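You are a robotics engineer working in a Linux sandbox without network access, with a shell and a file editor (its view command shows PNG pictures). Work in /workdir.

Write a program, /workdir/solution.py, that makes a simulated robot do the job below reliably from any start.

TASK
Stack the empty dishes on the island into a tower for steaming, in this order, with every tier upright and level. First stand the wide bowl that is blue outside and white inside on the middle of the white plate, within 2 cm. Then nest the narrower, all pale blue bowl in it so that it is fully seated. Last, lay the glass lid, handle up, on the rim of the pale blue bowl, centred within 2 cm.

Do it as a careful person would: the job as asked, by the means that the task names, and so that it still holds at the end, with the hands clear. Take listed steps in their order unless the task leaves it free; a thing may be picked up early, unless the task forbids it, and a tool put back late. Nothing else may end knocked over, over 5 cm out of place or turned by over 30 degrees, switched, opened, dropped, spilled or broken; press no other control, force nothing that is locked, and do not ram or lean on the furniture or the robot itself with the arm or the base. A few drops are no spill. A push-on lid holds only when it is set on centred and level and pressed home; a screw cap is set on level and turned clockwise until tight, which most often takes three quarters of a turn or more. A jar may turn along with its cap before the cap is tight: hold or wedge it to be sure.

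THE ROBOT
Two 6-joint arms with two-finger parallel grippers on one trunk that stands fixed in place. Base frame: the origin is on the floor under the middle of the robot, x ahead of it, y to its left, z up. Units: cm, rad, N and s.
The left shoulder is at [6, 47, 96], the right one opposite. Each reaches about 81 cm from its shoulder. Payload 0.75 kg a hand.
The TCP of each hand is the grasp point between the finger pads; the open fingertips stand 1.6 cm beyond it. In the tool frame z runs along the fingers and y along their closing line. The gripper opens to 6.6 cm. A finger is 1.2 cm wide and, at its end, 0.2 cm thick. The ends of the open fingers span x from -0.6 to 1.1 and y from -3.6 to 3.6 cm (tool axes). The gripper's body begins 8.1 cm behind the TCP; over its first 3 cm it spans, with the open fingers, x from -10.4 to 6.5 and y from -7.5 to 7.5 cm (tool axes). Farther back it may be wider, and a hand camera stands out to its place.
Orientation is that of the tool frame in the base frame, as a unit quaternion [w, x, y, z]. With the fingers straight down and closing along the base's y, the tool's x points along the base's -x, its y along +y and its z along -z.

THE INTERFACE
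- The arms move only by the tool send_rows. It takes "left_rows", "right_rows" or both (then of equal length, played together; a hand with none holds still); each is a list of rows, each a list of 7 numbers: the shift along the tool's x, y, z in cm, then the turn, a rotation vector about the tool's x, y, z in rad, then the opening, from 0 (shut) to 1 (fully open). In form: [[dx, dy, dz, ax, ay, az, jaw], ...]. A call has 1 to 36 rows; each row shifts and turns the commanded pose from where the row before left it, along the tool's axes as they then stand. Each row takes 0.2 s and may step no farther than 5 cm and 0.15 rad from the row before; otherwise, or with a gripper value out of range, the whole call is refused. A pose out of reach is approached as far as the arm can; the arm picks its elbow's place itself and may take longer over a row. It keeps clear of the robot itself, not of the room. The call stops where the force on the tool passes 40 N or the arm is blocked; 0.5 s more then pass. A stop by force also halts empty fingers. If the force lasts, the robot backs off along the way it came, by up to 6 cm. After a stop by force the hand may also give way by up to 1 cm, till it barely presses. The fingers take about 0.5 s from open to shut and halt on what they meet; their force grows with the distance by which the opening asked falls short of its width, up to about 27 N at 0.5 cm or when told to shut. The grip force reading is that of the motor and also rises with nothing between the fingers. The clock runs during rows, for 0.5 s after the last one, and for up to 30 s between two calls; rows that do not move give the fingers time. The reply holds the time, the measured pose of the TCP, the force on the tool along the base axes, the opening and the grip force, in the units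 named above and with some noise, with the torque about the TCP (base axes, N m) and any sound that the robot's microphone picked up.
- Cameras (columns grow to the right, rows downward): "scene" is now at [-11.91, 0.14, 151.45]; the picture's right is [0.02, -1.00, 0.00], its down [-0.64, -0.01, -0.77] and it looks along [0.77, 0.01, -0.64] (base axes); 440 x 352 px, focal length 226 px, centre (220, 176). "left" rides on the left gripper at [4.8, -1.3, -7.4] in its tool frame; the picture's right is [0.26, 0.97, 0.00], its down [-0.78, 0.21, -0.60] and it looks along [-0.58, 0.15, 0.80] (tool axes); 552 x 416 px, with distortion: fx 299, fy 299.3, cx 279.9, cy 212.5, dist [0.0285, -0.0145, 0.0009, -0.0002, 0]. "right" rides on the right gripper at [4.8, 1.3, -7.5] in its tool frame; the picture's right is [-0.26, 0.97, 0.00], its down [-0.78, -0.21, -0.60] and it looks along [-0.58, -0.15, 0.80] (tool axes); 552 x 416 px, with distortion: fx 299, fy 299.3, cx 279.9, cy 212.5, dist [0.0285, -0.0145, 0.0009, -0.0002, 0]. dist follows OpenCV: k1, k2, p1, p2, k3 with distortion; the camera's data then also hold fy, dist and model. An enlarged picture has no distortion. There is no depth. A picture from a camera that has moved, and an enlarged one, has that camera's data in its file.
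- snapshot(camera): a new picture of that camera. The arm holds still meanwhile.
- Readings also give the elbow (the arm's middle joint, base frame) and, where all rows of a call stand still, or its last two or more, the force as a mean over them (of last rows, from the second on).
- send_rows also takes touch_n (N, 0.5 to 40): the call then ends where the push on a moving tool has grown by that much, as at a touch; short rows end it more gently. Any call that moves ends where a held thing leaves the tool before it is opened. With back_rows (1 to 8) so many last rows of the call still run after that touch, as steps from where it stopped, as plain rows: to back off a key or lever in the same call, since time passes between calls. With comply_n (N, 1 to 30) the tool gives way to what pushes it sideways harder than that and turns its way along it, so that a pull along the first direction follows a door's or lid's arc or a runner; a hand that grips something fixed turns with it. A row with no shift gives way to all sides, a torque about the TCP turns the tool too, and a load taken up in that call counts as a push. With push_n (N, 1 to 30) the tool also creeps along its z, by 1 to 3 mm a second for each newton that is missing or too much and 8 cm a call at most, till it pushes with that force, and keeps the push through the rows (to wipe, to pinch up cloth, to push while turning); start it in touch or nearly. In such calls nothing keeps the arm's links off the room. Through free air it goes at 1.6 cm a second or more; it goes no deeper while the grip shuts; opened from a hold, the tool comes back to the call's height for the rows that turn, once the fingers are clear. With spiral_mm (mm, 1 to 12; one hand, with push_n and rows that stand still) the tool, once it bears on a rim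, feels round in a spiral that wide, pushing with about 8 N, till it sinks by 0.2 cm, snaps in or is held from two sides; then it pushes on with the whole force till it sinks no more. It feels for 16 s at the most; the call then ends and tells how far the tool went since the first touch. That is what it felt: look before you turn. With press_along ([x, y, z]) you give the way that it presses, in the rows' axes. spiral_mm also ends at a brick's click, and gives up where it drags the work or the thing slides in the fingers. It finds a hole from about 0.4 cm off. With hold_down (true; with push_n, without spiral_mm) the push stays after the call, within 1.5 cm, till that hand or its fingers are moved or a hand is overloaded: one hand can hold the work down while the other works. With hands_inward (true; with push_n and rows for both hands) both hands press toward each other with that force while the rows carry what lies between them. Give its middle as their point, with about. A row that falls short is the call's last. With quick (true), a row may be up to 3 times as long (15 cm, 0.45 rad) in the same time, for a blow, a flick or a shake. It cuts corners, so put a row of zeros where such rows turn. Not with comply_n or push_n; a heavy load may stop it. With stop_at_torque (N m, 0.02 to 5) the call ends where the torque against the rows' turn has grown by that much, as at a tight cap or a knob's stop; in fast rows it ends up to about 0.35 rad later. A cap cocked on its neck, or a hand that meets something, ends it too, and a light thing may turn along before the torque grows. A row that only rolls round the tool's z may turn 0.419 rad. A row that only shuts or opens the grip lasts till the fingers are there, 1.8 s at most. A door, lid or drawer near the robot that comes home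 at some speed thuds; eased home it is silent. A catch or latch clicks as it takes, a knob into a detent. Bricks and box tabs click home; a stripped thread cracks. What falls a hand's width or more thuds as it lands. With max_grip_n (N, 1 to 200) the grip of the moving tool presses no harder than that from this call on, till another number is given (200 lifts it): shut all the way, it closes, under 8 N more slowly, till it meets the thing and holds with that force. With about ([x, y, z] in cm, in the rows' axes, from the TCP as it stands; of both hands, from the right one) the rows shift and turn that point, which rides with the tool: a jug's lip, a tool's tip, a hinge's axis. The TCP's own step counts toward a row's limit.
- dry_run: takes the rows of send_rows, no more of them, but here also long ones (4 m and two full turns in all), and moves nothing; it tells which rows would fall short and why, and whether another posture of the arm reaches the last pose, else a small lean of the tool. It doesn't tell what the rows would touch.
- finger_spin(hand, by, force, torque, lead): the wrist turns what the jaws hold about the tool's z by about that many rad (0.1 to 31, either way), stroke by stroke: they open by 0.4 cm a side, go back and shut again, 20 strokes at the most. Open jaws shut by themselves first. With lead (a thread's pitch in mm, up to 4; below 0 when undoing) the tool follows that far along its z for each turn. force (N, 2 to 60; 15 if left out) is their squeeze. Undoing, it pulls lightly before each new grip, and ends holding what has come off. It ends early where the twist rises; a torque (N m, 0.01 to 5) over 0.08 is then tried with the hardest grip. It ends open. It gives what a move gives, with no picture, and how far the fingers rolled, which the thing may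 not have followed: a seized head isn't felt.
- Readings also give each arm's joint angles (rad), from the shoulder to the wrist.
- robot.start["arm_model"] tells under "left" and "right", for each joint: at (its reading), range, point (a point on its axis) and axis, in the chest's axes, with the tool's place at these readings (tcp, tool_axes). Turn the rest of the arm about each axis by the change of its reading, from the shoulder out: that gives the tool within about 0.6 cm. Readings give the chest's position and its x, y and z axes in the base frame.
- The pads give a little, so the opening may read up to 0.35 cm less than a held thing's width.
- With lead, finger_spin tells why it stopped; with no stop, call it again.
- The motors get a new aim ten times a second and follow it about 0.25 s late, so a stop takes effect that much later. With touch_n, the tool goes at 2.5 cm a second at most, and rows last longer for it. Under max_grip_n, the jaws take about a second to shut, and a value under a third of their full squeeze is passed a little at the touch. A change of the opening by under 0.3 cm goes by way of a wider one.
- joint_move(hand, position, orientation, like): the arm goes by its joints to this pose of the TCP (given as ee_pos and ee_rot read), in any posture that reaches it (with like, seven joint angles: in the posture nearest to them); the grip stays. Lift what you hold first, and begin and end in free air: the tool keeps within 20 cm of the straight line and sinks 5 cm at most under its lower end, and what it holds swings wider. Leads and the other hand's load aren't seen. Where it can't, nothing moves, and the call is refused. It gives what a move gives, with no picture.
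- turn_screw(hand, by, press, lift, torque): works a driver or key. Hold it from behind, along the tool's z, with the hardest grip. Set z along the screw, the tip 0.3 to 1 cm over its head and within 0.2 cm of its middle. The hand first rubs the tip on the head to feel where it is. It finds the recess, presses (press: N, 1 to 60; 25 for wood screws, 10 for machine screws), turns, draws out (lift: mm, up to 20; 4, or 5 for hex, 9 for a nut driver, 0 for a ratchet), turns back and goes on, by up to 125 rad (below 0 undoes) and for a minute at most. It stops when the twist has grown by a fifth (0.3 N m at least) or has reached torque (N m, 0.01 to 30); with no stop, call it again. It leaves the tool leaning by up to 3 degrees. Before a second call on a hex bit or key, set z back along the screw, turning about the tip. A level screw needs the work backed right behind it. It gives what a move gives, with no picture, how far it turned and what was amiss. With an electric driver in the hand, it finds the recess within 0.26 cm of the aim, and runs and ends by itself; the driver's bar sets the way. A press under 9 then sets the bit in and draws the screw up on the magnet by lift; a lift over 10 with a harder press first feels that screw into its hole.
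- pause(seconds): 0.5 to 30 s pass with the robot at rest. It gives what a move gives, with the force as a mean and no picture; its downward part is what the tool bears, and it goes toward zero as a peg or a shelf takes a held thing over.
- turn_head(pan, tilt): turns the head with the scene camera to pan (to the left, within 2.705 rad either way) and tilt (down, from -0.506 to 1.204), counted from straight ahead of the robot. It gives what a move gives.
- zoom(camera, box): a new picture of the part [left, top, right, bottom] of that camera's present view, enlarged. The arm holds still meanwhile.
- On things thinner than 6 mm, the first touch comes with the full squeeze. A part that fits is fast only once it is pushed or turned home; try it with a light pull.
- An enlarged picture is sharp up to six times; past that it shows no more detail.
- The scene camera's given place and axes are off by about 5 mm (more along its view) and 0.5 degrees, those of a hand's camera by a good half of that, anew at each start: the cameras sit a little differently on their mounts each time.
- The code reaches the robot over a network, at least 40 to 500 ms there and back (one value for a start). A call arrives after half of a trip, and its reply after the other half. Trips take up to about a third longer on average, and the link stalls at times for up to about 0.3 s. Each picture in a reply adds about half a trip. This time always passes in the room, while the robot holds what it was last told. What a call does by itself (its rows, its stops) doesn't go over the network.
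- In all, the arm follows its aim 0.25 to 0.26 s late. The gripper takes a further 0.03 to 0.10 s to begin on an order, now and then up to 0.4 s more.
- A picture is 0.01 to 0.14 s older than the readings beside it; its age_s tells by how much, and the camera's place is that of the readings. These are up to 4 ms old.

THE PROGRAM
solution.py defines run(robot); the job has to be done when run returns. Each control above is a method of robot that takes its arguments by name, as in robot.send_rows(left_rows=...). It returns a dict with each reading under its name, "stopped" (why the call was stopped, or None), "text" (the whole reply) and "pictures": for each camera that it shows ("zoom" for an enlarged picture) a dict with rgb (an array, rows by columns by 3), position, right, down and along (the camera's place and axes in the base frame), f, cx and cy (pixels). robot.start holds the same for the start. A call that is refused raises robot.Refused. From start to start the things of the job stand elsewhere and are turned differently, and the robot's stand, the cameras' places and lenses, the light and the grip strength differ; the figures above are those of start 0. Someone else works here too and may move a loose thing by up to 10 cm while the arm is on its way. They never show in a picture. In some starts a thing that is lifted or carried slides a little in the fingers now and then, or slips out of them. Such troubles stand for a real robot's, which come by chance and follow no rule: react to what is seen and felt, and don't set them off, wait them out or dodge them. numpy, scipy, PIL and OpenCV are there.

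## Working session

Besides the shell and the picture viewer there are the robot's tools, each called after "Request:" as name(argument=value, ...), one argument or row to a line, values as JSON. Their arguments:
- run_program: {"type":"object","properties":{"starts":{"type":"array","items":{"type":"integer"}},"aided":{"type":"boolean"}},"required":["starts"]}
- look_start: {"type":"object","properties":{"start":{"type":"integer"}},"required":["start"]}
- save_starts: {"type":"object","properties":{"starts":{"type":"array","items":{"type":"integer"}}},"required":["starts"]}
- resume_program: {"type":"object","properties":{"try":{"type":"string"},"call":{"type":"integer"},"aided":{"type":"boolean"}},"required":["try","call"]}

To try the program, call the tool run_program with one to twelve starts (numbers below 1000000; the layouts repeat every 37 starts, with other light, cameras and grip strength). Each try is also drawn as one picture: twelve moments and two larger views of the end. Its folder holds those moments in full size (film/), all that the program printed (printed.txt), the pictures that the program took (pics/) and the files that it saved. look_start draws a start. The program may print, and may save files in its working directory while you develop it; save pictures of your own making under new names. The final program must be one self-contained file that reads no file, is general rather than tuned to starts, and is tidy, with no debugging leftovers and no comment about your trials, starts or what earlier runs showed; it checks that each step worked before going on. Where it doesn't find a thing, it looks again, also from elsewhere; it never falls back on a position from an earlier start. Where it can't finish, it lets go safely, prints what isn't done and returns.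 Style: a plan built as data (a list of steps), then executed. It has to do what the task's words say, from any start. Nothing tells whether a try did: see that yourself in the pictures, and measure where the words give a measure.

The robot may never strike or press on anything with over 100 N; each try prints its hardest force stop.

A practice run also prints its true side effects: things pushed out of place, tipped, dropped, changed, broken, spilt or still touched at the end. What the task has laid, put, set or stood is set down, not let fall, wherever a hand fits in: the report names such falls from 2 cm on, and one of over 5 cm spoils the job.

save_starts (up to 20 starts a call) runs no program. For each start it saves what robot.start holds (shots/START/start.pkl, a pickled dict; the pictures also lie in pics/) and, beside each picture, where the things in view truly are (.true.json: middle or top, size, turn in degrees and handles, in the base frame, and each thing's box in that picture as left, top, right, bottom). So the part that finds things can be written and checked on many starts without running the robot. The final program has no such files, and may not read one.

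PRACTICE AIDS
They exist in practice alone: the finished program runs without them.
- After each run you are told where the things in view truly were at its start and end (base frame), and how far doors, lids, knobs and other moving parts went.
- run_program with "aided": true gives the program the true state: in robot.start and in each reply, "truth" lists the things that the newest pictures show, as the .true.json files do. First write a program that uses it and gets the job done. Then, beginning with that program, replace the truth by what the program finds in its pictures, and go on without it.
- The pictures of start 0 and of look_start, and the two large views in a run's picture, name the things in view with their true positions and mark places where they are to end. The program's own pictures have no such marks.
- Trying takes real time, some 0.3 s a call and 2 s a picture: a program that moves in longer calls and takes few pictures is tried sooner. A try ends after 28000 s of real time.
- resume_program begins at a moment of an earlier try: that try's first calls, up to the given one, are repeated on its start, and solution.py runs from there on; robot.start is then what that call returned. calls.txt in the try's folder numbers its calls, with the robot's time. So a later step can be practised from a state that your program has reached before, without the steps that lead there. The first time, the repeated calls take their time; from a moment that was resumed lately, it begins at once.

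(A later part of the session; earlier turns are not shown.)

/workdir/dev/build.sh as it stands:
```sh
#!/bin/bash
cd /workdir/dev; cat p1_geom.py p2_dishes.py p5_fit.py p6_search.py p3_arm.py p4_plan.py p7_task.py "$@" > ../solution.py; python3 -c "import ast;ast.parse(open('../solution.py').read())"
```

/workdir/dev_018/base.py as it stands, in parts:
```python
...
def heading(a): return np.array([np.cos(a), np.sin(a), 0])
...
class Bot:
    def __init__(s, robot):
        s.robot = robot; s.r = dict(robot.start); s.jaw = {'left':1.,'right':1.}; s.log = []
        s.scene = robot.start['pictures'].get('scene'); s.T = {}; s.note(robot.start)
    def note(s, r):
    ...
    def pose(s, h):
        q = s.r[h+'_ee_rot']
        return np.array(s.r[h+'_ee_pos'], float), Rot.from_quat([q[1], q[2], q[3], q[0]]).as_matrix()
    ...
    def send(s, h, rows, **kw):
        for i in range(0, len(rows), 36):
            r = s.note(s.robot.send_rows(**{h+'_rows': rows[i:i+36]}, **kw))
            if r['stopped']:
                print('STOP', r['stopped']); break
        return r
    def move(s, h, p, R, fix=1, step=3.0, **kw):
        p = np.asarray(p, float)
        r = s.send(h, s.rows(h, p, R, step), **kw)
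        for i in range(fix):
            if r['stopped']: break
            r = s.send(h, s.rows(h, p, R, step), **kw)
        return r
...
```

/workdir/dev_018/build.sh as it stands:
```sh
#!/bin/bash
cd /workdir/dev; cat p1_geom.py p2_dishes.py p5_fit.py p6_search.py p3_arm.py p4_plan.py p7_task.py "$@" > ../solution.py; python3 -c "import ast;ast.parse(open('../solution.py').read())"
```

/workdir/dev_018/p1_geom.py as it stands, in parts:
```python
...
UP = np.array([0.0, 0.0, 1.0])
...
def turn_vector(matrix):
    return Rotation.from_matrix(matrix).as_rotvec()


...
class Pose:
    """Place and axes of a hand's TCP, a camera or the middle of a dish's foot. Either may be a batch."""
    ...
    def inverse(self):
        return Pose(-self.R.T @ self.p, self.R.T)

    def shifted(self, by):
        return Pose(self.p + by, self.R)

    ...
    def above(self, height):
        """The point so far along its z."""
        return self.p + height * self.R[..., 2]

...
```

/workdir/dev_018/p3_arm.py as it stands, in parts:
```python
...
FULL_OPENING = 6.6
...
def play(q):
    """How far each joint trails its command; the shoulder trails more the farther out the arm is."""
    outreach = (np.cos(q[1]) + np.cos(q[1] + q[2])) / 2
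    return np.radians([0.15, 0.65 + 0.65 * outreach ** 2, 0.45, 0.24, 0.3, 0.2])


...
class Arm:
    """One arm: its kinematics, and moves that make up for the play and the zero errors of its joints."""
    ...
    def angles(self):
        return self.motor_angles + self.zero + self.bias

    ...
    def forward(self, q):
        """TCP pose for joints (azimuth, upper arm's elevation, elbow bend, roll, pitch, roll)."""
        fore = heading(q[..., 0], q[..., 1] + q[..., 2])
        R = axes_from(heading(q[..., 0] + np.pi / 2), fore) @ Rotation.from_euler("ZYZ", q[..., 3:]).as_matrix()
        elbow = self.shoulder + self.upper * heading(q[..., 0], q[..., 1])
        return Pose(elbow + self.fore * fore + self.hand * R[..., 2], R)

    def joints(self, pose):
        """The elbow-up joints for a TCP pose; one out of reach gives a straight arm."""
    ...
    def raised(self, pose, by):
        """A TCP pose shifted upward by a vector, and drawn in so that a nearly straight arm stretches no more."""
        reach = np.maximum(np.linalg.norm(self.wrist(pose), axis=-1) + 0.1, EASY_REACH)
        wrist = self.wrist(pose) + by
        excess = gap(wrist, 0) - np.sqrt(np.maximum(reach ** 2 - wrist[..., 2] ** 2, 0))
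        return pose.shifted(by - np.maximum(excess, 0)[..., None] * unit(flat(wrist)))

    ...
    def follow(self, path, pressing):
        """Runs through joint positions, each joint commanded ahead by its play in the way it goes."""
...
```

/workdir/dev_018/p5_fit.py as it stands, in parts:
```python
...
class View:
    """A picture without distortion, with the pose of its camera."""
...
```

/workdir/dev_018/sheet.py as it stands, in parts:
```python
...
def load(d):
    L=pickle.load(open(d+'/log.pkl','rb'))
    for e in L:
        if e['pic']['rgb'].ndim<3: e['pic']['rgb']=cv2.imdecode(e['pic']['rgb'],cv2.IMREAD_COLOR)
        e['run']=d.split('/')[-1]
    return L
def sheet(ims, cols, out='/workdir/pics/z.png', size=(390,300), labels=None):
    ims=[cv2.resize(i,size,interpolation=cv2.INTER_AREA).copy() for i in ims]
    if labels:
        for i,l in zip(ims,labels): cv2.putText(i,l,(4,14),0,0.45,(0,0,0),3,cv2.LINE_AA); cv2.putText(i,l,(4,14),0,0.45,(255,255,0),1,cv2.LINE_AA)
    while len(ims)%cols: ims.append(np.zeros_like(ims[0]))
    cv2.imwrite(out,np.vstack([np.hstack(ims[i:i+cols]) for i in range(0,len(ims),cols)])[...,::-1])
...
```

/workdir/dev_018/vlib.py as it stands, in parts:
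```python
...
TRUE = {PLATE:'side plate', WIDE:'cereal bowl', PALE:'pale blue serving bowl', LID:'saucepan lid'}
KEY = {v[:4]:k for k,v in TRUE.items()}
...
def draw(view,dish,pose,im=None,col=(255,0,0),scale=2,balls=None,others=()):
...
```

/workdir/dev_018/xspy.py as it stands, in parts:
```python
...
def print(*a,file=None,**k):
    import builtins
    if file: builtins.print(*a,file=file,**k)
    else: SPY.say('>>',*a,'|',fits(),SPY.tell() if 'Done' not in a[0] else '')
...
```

```bash
cd /workdir
cp -r dev dev_018; ls runs/018_start38; sed -n '30,50p' runs/018_start38/calls.txt | cut -c1-400; sed -n '6,12p' runs/018_start38/log.txt | cut -c1-200; grep -n -A22 '^163 ' runs/018_start38/log.txt | cut -c1-220;  grep -A8 '^303 ' runs/018_start38/log.txt | cut -c1-220
```

```text
calls.txt
film
film.png
log.pkl
log.txt
pics
printed.txt
solution.py
30 28.9 s send_rows
31 29.0 s zoom
32 29.9 s send_rows
33 31.5 s send_rows
34 33.1 s send_rows
35 34.1 s send_rows
36 34.2 s zoom
37 35.7 s send_rows
38 38.1 s send_rows
39 40.2 s send_rows
40 41.6 s send_rows
41 43.0 s send_rows
42 44.3 s send_rows
43 46.0 s send_rows
44 46.9 s send_rows
45 48.6 s send_rows
46 50.0 s send_rows
47 51.0 s send_rows
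48 53.0 s send_rows
49 55.5 s send_rows
50 57.1 s send_rows
33 32s   take     cere w 1.48 moved [-0.4  0.3  0.1] t2 | C0.96/237 C0.92/223
37 36s   STOP lift_cere stopped in row 4 (left hand): 
40 42s   STOP lift_cere stopped in row 4 (left hand): 
41 43s   STOP lift_cere stopped in row 4 (left hand): 
42 44s   STOP lift_cere stopped in row 4 (left hand): 
44 47s   STOP lift_cere stopped in row 2 (left hand): 
45 49s   STOP lift_cere stopped in row 4 (left hand): 
50:163 198s   align    pale left cost 3.2 lean -50 bend 1.04>0.68 bias [-1.5 -0.1  0.1  3.4 -0.9  3.5] | P0.82/261 P0.88/259
51-175 212s   take     pale w 0.79 moved [ 0.6 -0.2  0.1] t4 | P0.72/261 P0.72/229
52-181 223s   lift     pale w 0.47 true-seat [-14.5  17.6   9.2] t8 est [-14.56  19.12   8.58] t0 sag 10 | P0.29/230 P0.71/285 P0.45/231 P0.61/238
53-184 230s   STOP bring_pale stopped in row 3 (left hand): 
54-185 231s   STOP bring_pale stopped in row 4 (left hand): 
55-186 233s   STOP bring_pale stopped in row 3 (left hand): 
56-187 234s   STOP bring_pale stopped in row 3 (left hand): 
57-188 235s   STOP bring_pale stopped in row 4 (left hand): 
58-189 236s   STOP bring_pale stopped in row 3 (left hand): 
59-189 236s >> pale blue bowl: the arm was stopped while carrying it | P0.77/188 C0.94/151 side[66.9 10.3 91.4]t0 cere[66.4 10.3 92. ]t0 pale[63.9  11.5  97.05]t6 sauc[ 69.  -11.4  91.4]t0
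60-191 239s   STOP lift_pale stopped in row 3 (left hand): 
61-194 241s   STOP lift_pale stopped in row 3 (left hand): 
62-196 244s   lift     pale w 0.47 true-seat [  9.36 -17.46  10.05] t1 est [  9.08 -16.37  10.19] t0 sag 4 | P0.71/195
63-204 258s   put_back pale w 0.47 true-seat [-0.94 -0.96  0.15] t2 est [-1.69  0.03 10.  ] t1 | P0.53/252 P0.58/248 P0.52/260 P0.51/260 P0.47/249 P0.49/244
64-212 269s   let_go   pale w 6.58 true-seat [-1.04 -1.06  0.05] t0 est [-1.69  0.03 10.  ] t1 | 
65-216 269s STOCK side[-0.3  1.2  0. ] t0/0 cere[-0.4  1.1  0. ] t0/0 pale[-0.1  1.3 -0. ] t0/0 sauc[-0.9  1.1  0. ] t0/0 | S0.94/78 C0.98/197 P0.90/271 L0.70/262
66-220 274s   align    pale left cost 2.7 lean -45 bend 0.86>0.68 bias [-1.6 -0.1  0.1  3.5 -0.9  3.4] | P0.83/267 P0.87/255
67-231 288s   take     pale w 0.77 moved [0.5 0.  0.1] t2 | P0.81/257 P0.81/236
68-234 293s   lift     pale w 0.74 true-seat [-17.2  18.4   8.5] t1 est [-17.25  18.48   8.84] t0 sag 2 | P0.60/244 P0.60/244
69-238 301s   bring    pale w 0.67 true-seat [-3.1  1.8  8.7] t1 est [-3.26  1.77  8.79] t0 | P0.77/206 C0.95/148 P0.74/191 C0.95/149
70-243 307s   press    pale w 0.67 true-seat [0.1 0.1 0. ] t2 est [-0.44  0.28  1.36] t0 | P0.71/153
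71-244 307s   set_down pale w 0.67 true-seat [0.1 0.1 0. ] t2 est [ 0.07 -0.08 -0.  ] t1 | P0.58/144
72-252 319s   let_go   pale w 6.56 true-seat [0.1 0.  0. ] t0 est [ 0.07 -0.08 -0.  ] t1 | 
303 379s   align    sauc left cost 1.8 lean -60 bend 0.89>0.66 bias [-1.5 -0.1  0.1  3.5 -0.9  3.4] | L0.68/357 L0.71/316
314 393s   take     sauc w 3.64 moved [0.3 0.  0.1] t0 | L0.70/318 L0.66/297
315 395s   STOP lift_sauc stopped in row 5 (left hand): the held thing left the tool; the commanded pose is now the measured one
316 396s >> glass lid: it slipped out of the fingers |  side[66.9 10.3 91.4]t0 cere[66.2 10.7 92. ]t0 pale[66.3  10.7  92.85]t0 sauc[47.3  0.  91.4]t0
324 408s   let_go   sauc w 6.60 true-seat [-19.  -10.7  -9.8] t0 est [-19.32 -10.59  -9.8 ] t0 | 
328 408s STOCK side[-0.3  1.2  0. ] t0/0 cere[-0.3  1.1  0. ] t0/0 pale[-0.5  1.1  0. ] t0/0 sauc[-0.7  1.2  0. ] t0/0 | S0.92/77 C0.89/119 P0.79/196 L0.68/355
332 414s   align    sauc left cost 1.8 lean -60 bend 0.88>0.65 bias [-1.5 -0.1  0.1  3.6 -0.9  3.4] | L0.70/356 L0.75/319
345 430s   take     sauc w 3.63 moved [0.2 0.1 0.1] t0 | L0.69/318 L0.65/305
349 435s   lift     sauc w 3.63 true-seat [-21.7  -8.6   3.3] t1 est [-21.67  -8.5    2.99] t0 sag 1 | L0.65/272
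```

```bash
cd /workdir/dev; cat > x11.py <<'E'

import pickle, types
np.set_printoptions(precision=2, suppress=True, linewidth=200)
def run(robot):
    out=open('log.txt','w')
    S=pickle.load(open('/workdir/shots/1/start.pkl','rb')) if False else START
    arm=Arm(types.SimpleNamespace(start=S),'left'); arm.robot=robot; arm.reading=robot.start; arm.opening=0
    def tell(tag):
        r=arm.reading; f=np.array(r['left_ft_force']); a=arm.angles
        print(tag.ljust(16),'t%.1f'%r['t'],'STOP' if r['stopped'] else 'ok  ','q',np.degrees(a[[0,1,2,4]]),'p',arm.pose.p,'Frad %.0f Fz %.0f |F| %.0f'%(f@heading(a[0]),f[2],np.linalg.norm(f)),'w',arm.width,(r['stopped'] or '')[:150],file=out,flush=True)
    def jm(pose):
        try: arm.reading=robot.joint_move(hand='left',position=pose.p.tolist(),orientation=np.roll(Rotation.from_matrix(pose.R).as_quat(),1).tolist(),like=arm.reading['left_joint angles'])
        except robot.Refused as e: print('refused',e,file=out)
        arm.lead=np.zeros(6)
    def rows(goal,n,**k):
        st=arm.pose.inverse()@goal
        arm.reading=robot.send_rows(left_rows=[[*(st.p/n),*(turn_vector(st.R)/n),0.0]]*n,**k)
    tell('start')
    base=arm.raised(arm.pose,8*UP)
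    jm(base); tell('jm up'); print(arm.reading['text'],file=out)
    inward=-heading(arm.angles[0])
    for name,d in (('in+up',5*inward+3*UP),('in',5*inward),('up',3*UP+0.6*inward)):
        goal=base.shifted(d); print('goal',name,goal.p,np.degrees(arm.joints(goal)[[0,1,2,4]]),file=out)
        for tag,f in (('jm',lambda:jm(goal)),('n6',lambda:rows(goal,6)),('n24',lambda:rows(goal,24)),('n2',lambda:rows(goal,2)),('quick1',lambda:rows(goal,1,quick=True)),('comply',lambda:rows(goal,6,comply_n=30))):
            f(); tell(name+' '+tag)
            jm(base); tell('   back')
E
python3 - <<'E'
import pickle,numpy as np
S=pickle.load(open('/workdir/shots/1/start.pkl','rb'))
T={k:v for k,v in S.items() if k not in('pictures','text')}
T['pictures']={'left':{k:(v.tolist() if isinstance(v,np.ndarray) else v) for k,v in S['pictures']['left'].items() if k!='rgb'}}
open('/workdir/dev/xstart.py','w').write('\nSTART='+repr(T)+'\n')
E
./build.sh xstart.py x11.py
```

```text
(no output)
```

Request:
resume_program(
  try="runs/018_start38",
  call=35,
  aided=true,
)

```text
start 38: the program ran to its end; ended at 87 s after 37 calls; force stops 10, the hardest at 40 N; side effects: spare bowl is still touched; spare bowl does not stay where it was left; picture: runs/019_start38/film.png
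truly, at the start (base frame, cm): cereal bowl middle [47.4, -14.6, 94.8], turned -172.0 degrees; side plate middle [66.9, 10.3, 92.4], turned 4.0 degrees; pale blue serving bowl middle [53.0, 28.6, 95.6], turned -90.0 degrees; spare bowl top [47.4, -14.6, 92.2], turned -172.0 degrees; saucepan lid middle [69.0, -11.4, 94.3], turned -90.0 degrees; vent key middle [43.1, -25.2, 92.0], slid to -0.0 (shut 0.0, open 0.2)
truly, at the end (base frame, cm): cereal bowl middle [46.8, -12.7, 102.4], turned -160.0 degrees; side plate middle [66.9, 10.3, 92.4], turned 4.0 degrees; pale blue serving bowl middle [53.0, 28.6, 95.6], turned -90.0 degrees; spare bowl top [47.1, -12.7, 99.8], turned -160.0 degrees; saucepan lid middle [69.0, -11.4, 94.3], turned -90.0 degrees; skillet middle [53.3, -52.4, 100.5], turned 100.0 degrees; near burner grate middle [56.8, -52.1, 94.1], turned -90.0 degrees; island spoon drawer middle [55.4, 6.0, 75.5], slid to 0.0 (shut 0.0, open 36.0); downdraft vent middle [78.6, -25.6, 81.1], slid to -0.0 (shut 0.0, open 20.0)
truly, parts that move: vent key slides from 0 (shut) to 2 (open) mm: -0 at the start, -0 to -0 on the way, -0 at the end; island spoon drawer slides from 0 (shut) to 360 (open) mm: 0 at the start, 0 to 0 on the way, 0 at the end; downdraft vent slides from 0 (shut) to 200 (open) mm: -0 at the start, -0 to -0 on the way, -0 at the end
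```

```bash
cd /workdir; cut -c1-250 runs/019*/log.txt
```

```text
start            t34.1 ok   q [-54.49  33.45 -35.5   40.66] p [50.85 -7.24 99.24] Frad 17 Fz -9 |F| 19 w 1.17 
jm up            t35.3 STOP q [-54.49  33.67 -35.5   46.33] p [50.08 -6.04 98.05] Frad 7 Fz 3 |F| 7 w 1.07 stopped (left hand): the force on the tool passed its limit at 40 N (the readings are from after the stop); the commanded pose is now the measu
t: 35.3
left_ee_pos: [50.1, -6.03, 98.03]
left_ee_rot: [0.337, 0.063, 0.919, -0.192]
left_ft_force: [3.7, -5.7, 3.0]
left_moment: [0.45, 0.27, 0.15]
left_width: 1.07
left_grasp_force: 33.0
left_joint angles: [0.951, 0.787, 0.0, 0.817, -0.36, 0.808, 0.962]
left_elbow: [20.72, 26.3, 112.77]
right_ee_pos: [34.97, -51.48, 119.64]
right_ee_rot: [0.195, 0.074, 0.978, -0.011]
right_ft_force: [3.1, 0.9, 6.6]
right_moment: [0.02, 0.38, -0.04]
right_width: 6.61
right_grasp_force: 0.1
right_joint angles: [-0.161, -0.386, 0.0, 1.543, 0.012, 1.593, -0.009]
right_elbow: [0.1, -46.18, 125.67]
chest position: [0.0, -0.0, 96.02]
chest axes: [[1.0, 0.0, 0.0], [0.0, 1.0, 0.0], [0.0, 0.0, 1.0]]
head pan, tilt: [0.04, 0.611]
stops so far: 1, the hardest at 40 N
stopped (left hand): the force on the tool passed its limit at 40 N (the readings are from after the stop); the commanded pose is now the measured one
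goal in+up [ 46.31  -0.87 110.24] [-54.49  54.55 -50.98  45.89]
in+up jm         t36.5 STOP q [-54.38  38.54 -42.78  46.16] p [48.93 -4.21 98.38] Frad -28 Fz -4 |F| 28 w 1.05 stopped (left hand): the force on the tool passed its limit at 40 N (the readings are from after the stop); the commanded pose is now the m
   back          t37.4 ok   q [-54.38  38.37 -35.79  49.14] p [ 49.48  -5.05 102.7 ] Frad -7 Fz -11 |F| 13 w 1.21 
in+up n6         t39.2 ok   q [-54.38  55.16 -52.29  45.01] p [ 46.26  -0.66 110.11] Frad 30 Fz 6 |F| 31 w 0.95 
   back          t40.4 ok   q [-54.49  40.78 -36.19  49.02] p [ 49.19  -4.79 105.27] Frad -34 Fz -14 |F| 37 w 0.95 
in+up n24        t45.8 ok   q [-54.38  52.07 -50.8   45.35] p [ 46.67  -1.5  107.73] Frad 31 Fz 1 |F| 31 w 0.95 
   back          t46.9 ok   q [-54.38  41.07 -36.82  48.45] p [ 49.16  -4.77 105.22] Frad -34 Fz -13 |F| 37 w 0.95 
in+up n2         t48.0 STOP q [-54.38  41.75 -42.66  47.65] p [ 48.54  -3.76 101.8 ] Frad -25 Fz -10 |F| 27 w 0.95 stopped in row 2 (left hand): the force on the tool passed its limit at 40 N (the readings are from after the stop); the commanded pose
   back          t48.9 ok   q [-54.38  40.95 -36.42  48.91] p [ 49.22  -4.71 105.31] Frad -34 Fz -14 |F| 36 w 0.95 
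in+up quick1     t49.9 STOP q [-54.61  42.84 -44.78  47.13] p [ 48.12  -3.44 101.62] Frad -25 Fz -10 |F| 27 w 0.95 stopped in row 1 (left hand): the force on the tool passed its limit at 40 N (the readings are from after the stop); the commanded pose
   back          t50.9 ok   q [-54.61  40.66 -35.67  49.31] p [ 49.    -5.   105.41] Frad -34 Fz -12 |F| 36 w 0.95 
in+up comply     t52.1 STOP q [-54.61  40.78 -40.6   48.16] p [ 48.64  -4.3  102.12] Frad -25 Fz -11 |F| 27 w 0.94 stopped in row 4 (left hand): the force on the tool passed its limit at 40 N (the readings are from after the stop); the commanded pose
   back          t53.0 ok   q [-54.61  40.66 -35.67  49.42] p [ 49.04  -4.94 105.41] Frad -34 Fz -13 |F| 37 w 0.94 
goal in [ 46.31  -0.87 107.24] [-54.49  54.63 -56.84  40.51]
in jm            t54.2 STOP q [-54.49  41.75 -44.67  46.33] p [ 48.32  -3.71 100.6 ] Frad -29 Fz -10 |F| 30 w 0.92 stopped (left hand): the force on the tool passed its limit at 40 N (the readings are from after the stop); the commanded pose is now t
   back          t55.1 ok   q [-54.49  40.78 -36.02  48.91] p [ 49.14  -4.91 105.4 ] Frad -34 Fz -13 |F| 36 w 0.92 
in n6            t56.4 STOP q [-54.49  41.18 -43.47  45.93] p [ 48.69  -4.03 100.99] Frad -22 Fz -10 |F| 25 w 0.31 stopped in row 4 (left hand): the force on the tool passed its limit at 40 N (the readings are from after the stop); the commanded pose
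   back          t57.3 ok   q [-54.49  40.78 -36.07  48.91] p [ 49.19  -4.86 105.38] Frad -34 Fz -12 |F| 36 w 0.31 
in n24           t62.8 ok   q [-54.49  52.18 -56.82  40.31] p [ 46.56  -1.28 104.62] Frad 31 Fz 2 |F| 31 w 0.31 
   back          t64.0 ok   q [-54.49  40.78 -36.07  49.02] p [ 49.15  -4.85 105.34] Frad -34 Fz -13 |F| 36 w 0.31 
in n2            t65.0 STOP q [-54.38  42.96 -45.99  45.01] p [ 48.38  -3.51 101.33] Frad -26 Fz -8 |F| 27 w 0.29 stopped in row 2 (left hand): the force on the tool passed its limit at 40 N (the readings are from after the stop); the commanded pose 
   back          t66.0 ok   q [-54.38  40.78 -36.07  48.91] p [ 49.27  -4.79 105.37] Frad -34 Fz -13 |F| 37 w 0.28 
in quick1        t67.0 STOP q [-54.38  44.16 -49.31  43.52] p [ 47.94  -3.02 100.54] Frad -27 Fz -8 |F| 28 w 0.3 stopped in row 1 (left hand): the force on the tool passed its limit at 40 N (the readings are from after the stop); the commanded pose i
   back          t68.1 ok   q [-54.38  40.66 -35.67  49.42] p [ 49.25  -4.76 105.41] Frad -34 Fz -12 |F| 36 w 0.3 
in comply        t69.4 STOP q [-54.38  41.64 -43.06  46.16] p [ 48.68  -4.03 101.72] Frad -16 Fz -7 |F| 17 w 0.3 stopped in row 4 (left hand): the force on the tool passed its limit at 40 N (the readings are from after the stop); the commanded pose i
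   back          t70.3 ok   q [-54.38  40.78 -36.02  49.14] p [ 49.26  -4.74 105.36] Frad -34 Fz -13 |F| 36 w 0.3 
goal up [ 48.87  -4.46 110.24] [-54.49  41.91 -29.68  54.06]
up jm            t71.2 ok   q [-54.38  40.66 -30.57  54.41] p [ 49.02  -4.45 108.01] Frad -31 Fz -15 |F| 35 w 0.3 
   back          t72.1 ok   q [-54.38  40.55 -34.3   50.11] p [ 49.29  -4.85 106.14] Frad 6 Fz 5 |F| 8 w 0.3 
up n6            t73.9 ok   q [-54.49  40.55 -32.18  52.63] p [ 49.1   -4.67 107.14] Frad 3 Fz -6 |F| 7 w 0.3 
   back          t74.8 ok   q [-54.49  40.55 -34.41  50.05] p [ 49.21  -4.91 106.08] Frad 7 Fz 6 |F| 9 w 0.3 
up n24           t80.2 ok   q [-54.49  40.55 -31.09  53.32] p [ 49.04  -4.71 107.77] Frad -18 Fz -14 |F| 23 w 0.3 
   back          t81.1 ok   q [-54.49  40.55 -34.99  49.31] p [ 49.24  -4.99 105.83] Frad 9 Fz 6 |F| 11 w 0.3 
up n2            t82.1 ok   q [-54.49  40.55 -31.38  53.55] p [ 48.94  -4.66 107.47] Frad -14 Fz -14 |F| 20 w 0.3 
   back          t83.0 ok   q [-54.49  40.55 -34.99  49.42] p [ 49.18  -5.   105.78] Frad 10 Fz 5 |F| 12 w 0.3 
up quick1        t83.9 ok   q [-54.49  40.55 -31.61  53.03] p [ 49.03  -4.71 107.45] Frad -11 Fz -14 |F| 18 w 0.3 
   back          t84.7 ok   q [-54.49  40.55 -35.27  49.14] p [ 49.16  -5.04 105.62] Frad 11 Fz 6 |F| 12 w 0.3 
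up comply        t86.5 ok   q [-54.49  40.55 -31.32  53.43] p [ 49.07  -4.61 107.59] Frad -4 Fz -10 |F| 11 w 0.3 
   back          t87.4 ok   q [-54.49  40.55 -35.27  49.25] p [ 49.21  -4.97 105.62] Frad 11 Fz 5 |F| 12 w 0.3 
```

```bash
cd /workdir/dev
python3 - <<'E'
s=open('x11.py').read()
s=s[:s.index("    tell('start')")]+'''    tell('start')
    base=arm.raised(arm.pose,10*UP)
    arm.move(base,0.3); tell('up')
    inward=-heading(arm.angles[0])
    def at(b):
        d=np.arange(-6,20,0.02); q=arm.joints(Pose(base.p+d[:,None]*inward,np.broadcast_to(base.R,(len(d),3,3))))
        return q[np.abs(q[:,2]+b).argmin()]
    def go(q,rate):
        q0=arm.angles; n=int(np.abs(q-q0)[1:3].max()/np.radians(rate))+1
        return arm.follow(np.linspace(q0,q,n+1),False)
    for lo,hi in ((0.45,0.6),(0.6,0.8),(0.85,1.1)):
        for rate in (0.7,1.1,1.6,2.3,3.2):
            res=[]
            for rep in range(1):
                for a,b in ((lo,hi),(hi,lo)):
                    for _ in range(4):
                        if np.abs(arm.angles-at(a))[1:3].max()<0.04 or go(at(a),0.5): break
                    ok=go(at(b),rate); r=arm.reading
                    res.append('%s F%.0f err%s'%('ok  ' if ok else 'STOP',np.linalg.norm(r['left_ft_force']),np.degrees(arm.angles-at(b))[1:3]))
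            print(lo,hi,rate,'in/out',res,'w',arm.width,r['stopped'] and r['stopped'][28:60],file=out,flush=True)
    arm.opening=FULL_OPENING
    r=robot.send_rows(right_rows=[[0]*7]*5); print('empty',r['right_width'],r['right_grasp_force'],file=out,flush=True)
'''
open('x12.py','w').write(s)
E
./build.sh xstart.py x12.py
```

```text
(no output)
```

Request:
resume_program(
  try="runs/018_start38",
  call=35,
  aided=true,
)

```text
start 38: the program ran to its end; ended at 188 s after 71 calls; force stops 46, the hardest at 40 N; side effects: spare bowl was dropped, not set down; cereal bowl was let fall 7 cm into its place; picture: runs/020_start38/film.png
truly, at the start (base frame, cm): cereal bowl middle [47.4, -14.6, 94.8], turned -172.0 degrees; side plate middle [66.9, 10.3, 92.4], turned 4.0 degrees; pale blue serving bowl middle [53.0, 28.6, 95.6], turned -90.0 degrees; spare bowl top [47.4, -14.6, 92.2], turned -172.0 degrees; saucepan lid middle [69.0, -11.4, 94.3], turned -90.0 degrees; vent key middle [43.1, -25.2, 92.0], slid to -0.0 (shut 0.0, open 0.2)
truly, at the end (base frame, cm): cereal bowl middle [46.2, -3.2, 94.8], turned -168.0 degrees; side plate middle [66.9, 10.3, 92.4], turned 4.0 degrees; pale blue serving bowl middle [53.0, 28.6, 95.6], turned -90.0 degrees; spare bowl top [46.2, -3.2, 92.2], turned -168.0 degrees; saucepan lid middle [69.0, -11.4, 94.3], turned -90.0 degrees; skillet middle [53.3, -52.4, 100.5], turned 100.0 degrees; near burner grate middle [56.8, -52.1, 94.1], turned -90.0 degrees; island spoon drawer middle [55.4, 6.0, 75.5], slid to 0.0 (shut 0.0, open 36.0)
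truly, parts that move: vent key slides from 0 (shut) to 2 (open) mm: -0 at the start, -0 to -0 on the way, -0 at the end; island spoon drawer slides from 0 (shut) to 360 (open) mm: 0 at the start, 0 to 0 on the way, 0 at the end; downdraft vent slides from 0 (shut) to 200 (open) mm: -0 at the start, -0 to -0 on the way, -0 at the end
```

```bash
cd /workdir; cut -c1-250 runs/020*/log.txt
```

```text
start            t34.1 ok   q [-54.49  33.45 -35.5   40.66] p [50.85 -7.24 99.24] Frad 17 Fz -9 |F| 19 w 1.17 
up               t50.6 ok   q [-54.49  42.78 -34.7   51.14] p [ 48.76  -4.33 108.18] Frad 5 Fz -8 |F| 9 w 0.3 
0.45 0.6 0.7 in/out ['STOP F25 err[-5.23  4.82]', 'STOP F13 err[-0.79 -1.98]'] w 0.32 ): the force on the tool passed 
0.45 0.6 1.1 in/out ['STOP F39 err[-5.23  4.42]', 'STOP F14 err[-1.08 -0.2 ]'] w 0.32 : the force on the tool passed i
0.45 0.6 1.6 in/out ['STOP F33 err[-5.64  5.51]', 'ok   F24 err[-0.16  0.31]'] w 0.32 None
0.45 0.6 2.3 in/out ['STOP F33 err[-4.6   5.34]', 'STOP F13 err[-0.97 -0.72]'] w 0.32 : the force on the tool passed i
0.45 0.6 3.2 in/out ['STOP F33 err[-5.75  4.02]', 'STOP F14 err[-1.19 -0.03]'] w 0.32 : the force on the tool passed i
0.6 0.8 0.7 in/out ['STOP F37 err[-11.25  10.55]', 'ok   F38 err[0.9  0.01]'] w 0.32 None
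0.6 0.8 1.1 in/out ['STOP F24 err[-5.23  8.55]', 'ok   F38 err[0.38 0.81]'] w 0.32 None
0.6 0.8 1.6 in/out ['STOP F31 err[-5.52  8.84]', 'ok   F37 err[ 0.78 -0.05]'] w 0.32 None
0.6 0.8 2.3 in/out ['ok   F35 err[-0.31 -0.85]', 'ok   F37 err[ 0.67 -0.05]'] w 0.32 None
0.6 0.8 3.2 in/out ['ok   F35 err[-0.94  0.36]', 'ok   F38 err[0.67 0.24]'] w 0.32 None
0.85 1.1 0.7 in/out ['ok   F28 err[0.16 0.04]', 'ok   F32 err[0.54 0.16]'] w 0.32 None
0.85 1.1 1.1 in/out ['ok   F29 err[-0.47 -0.25]', 'ok   F32 err[0.43 0.28]'] w 0.32 None
0.85 1.1 1.6 in/out ['ok   F28 err[-0.35 -0.48]', 'STOP F22 err[ 2.43 -2.82]'] w 0.0 ): the held thing left the tool;
0.85 1.1 2.3 in/out ['ok   F25 err[-0.35  0.26]', 'ok   F28 err[ 0.54 -0.7 ]'] w 0.0 None
0.85 1.1 3.2 in/out ['ok   F25 err[-0.47  0.32]', 'ok   F28 err[ 0.54 -0.41]'] w 0.0 None
empty 0.0 26.2
```

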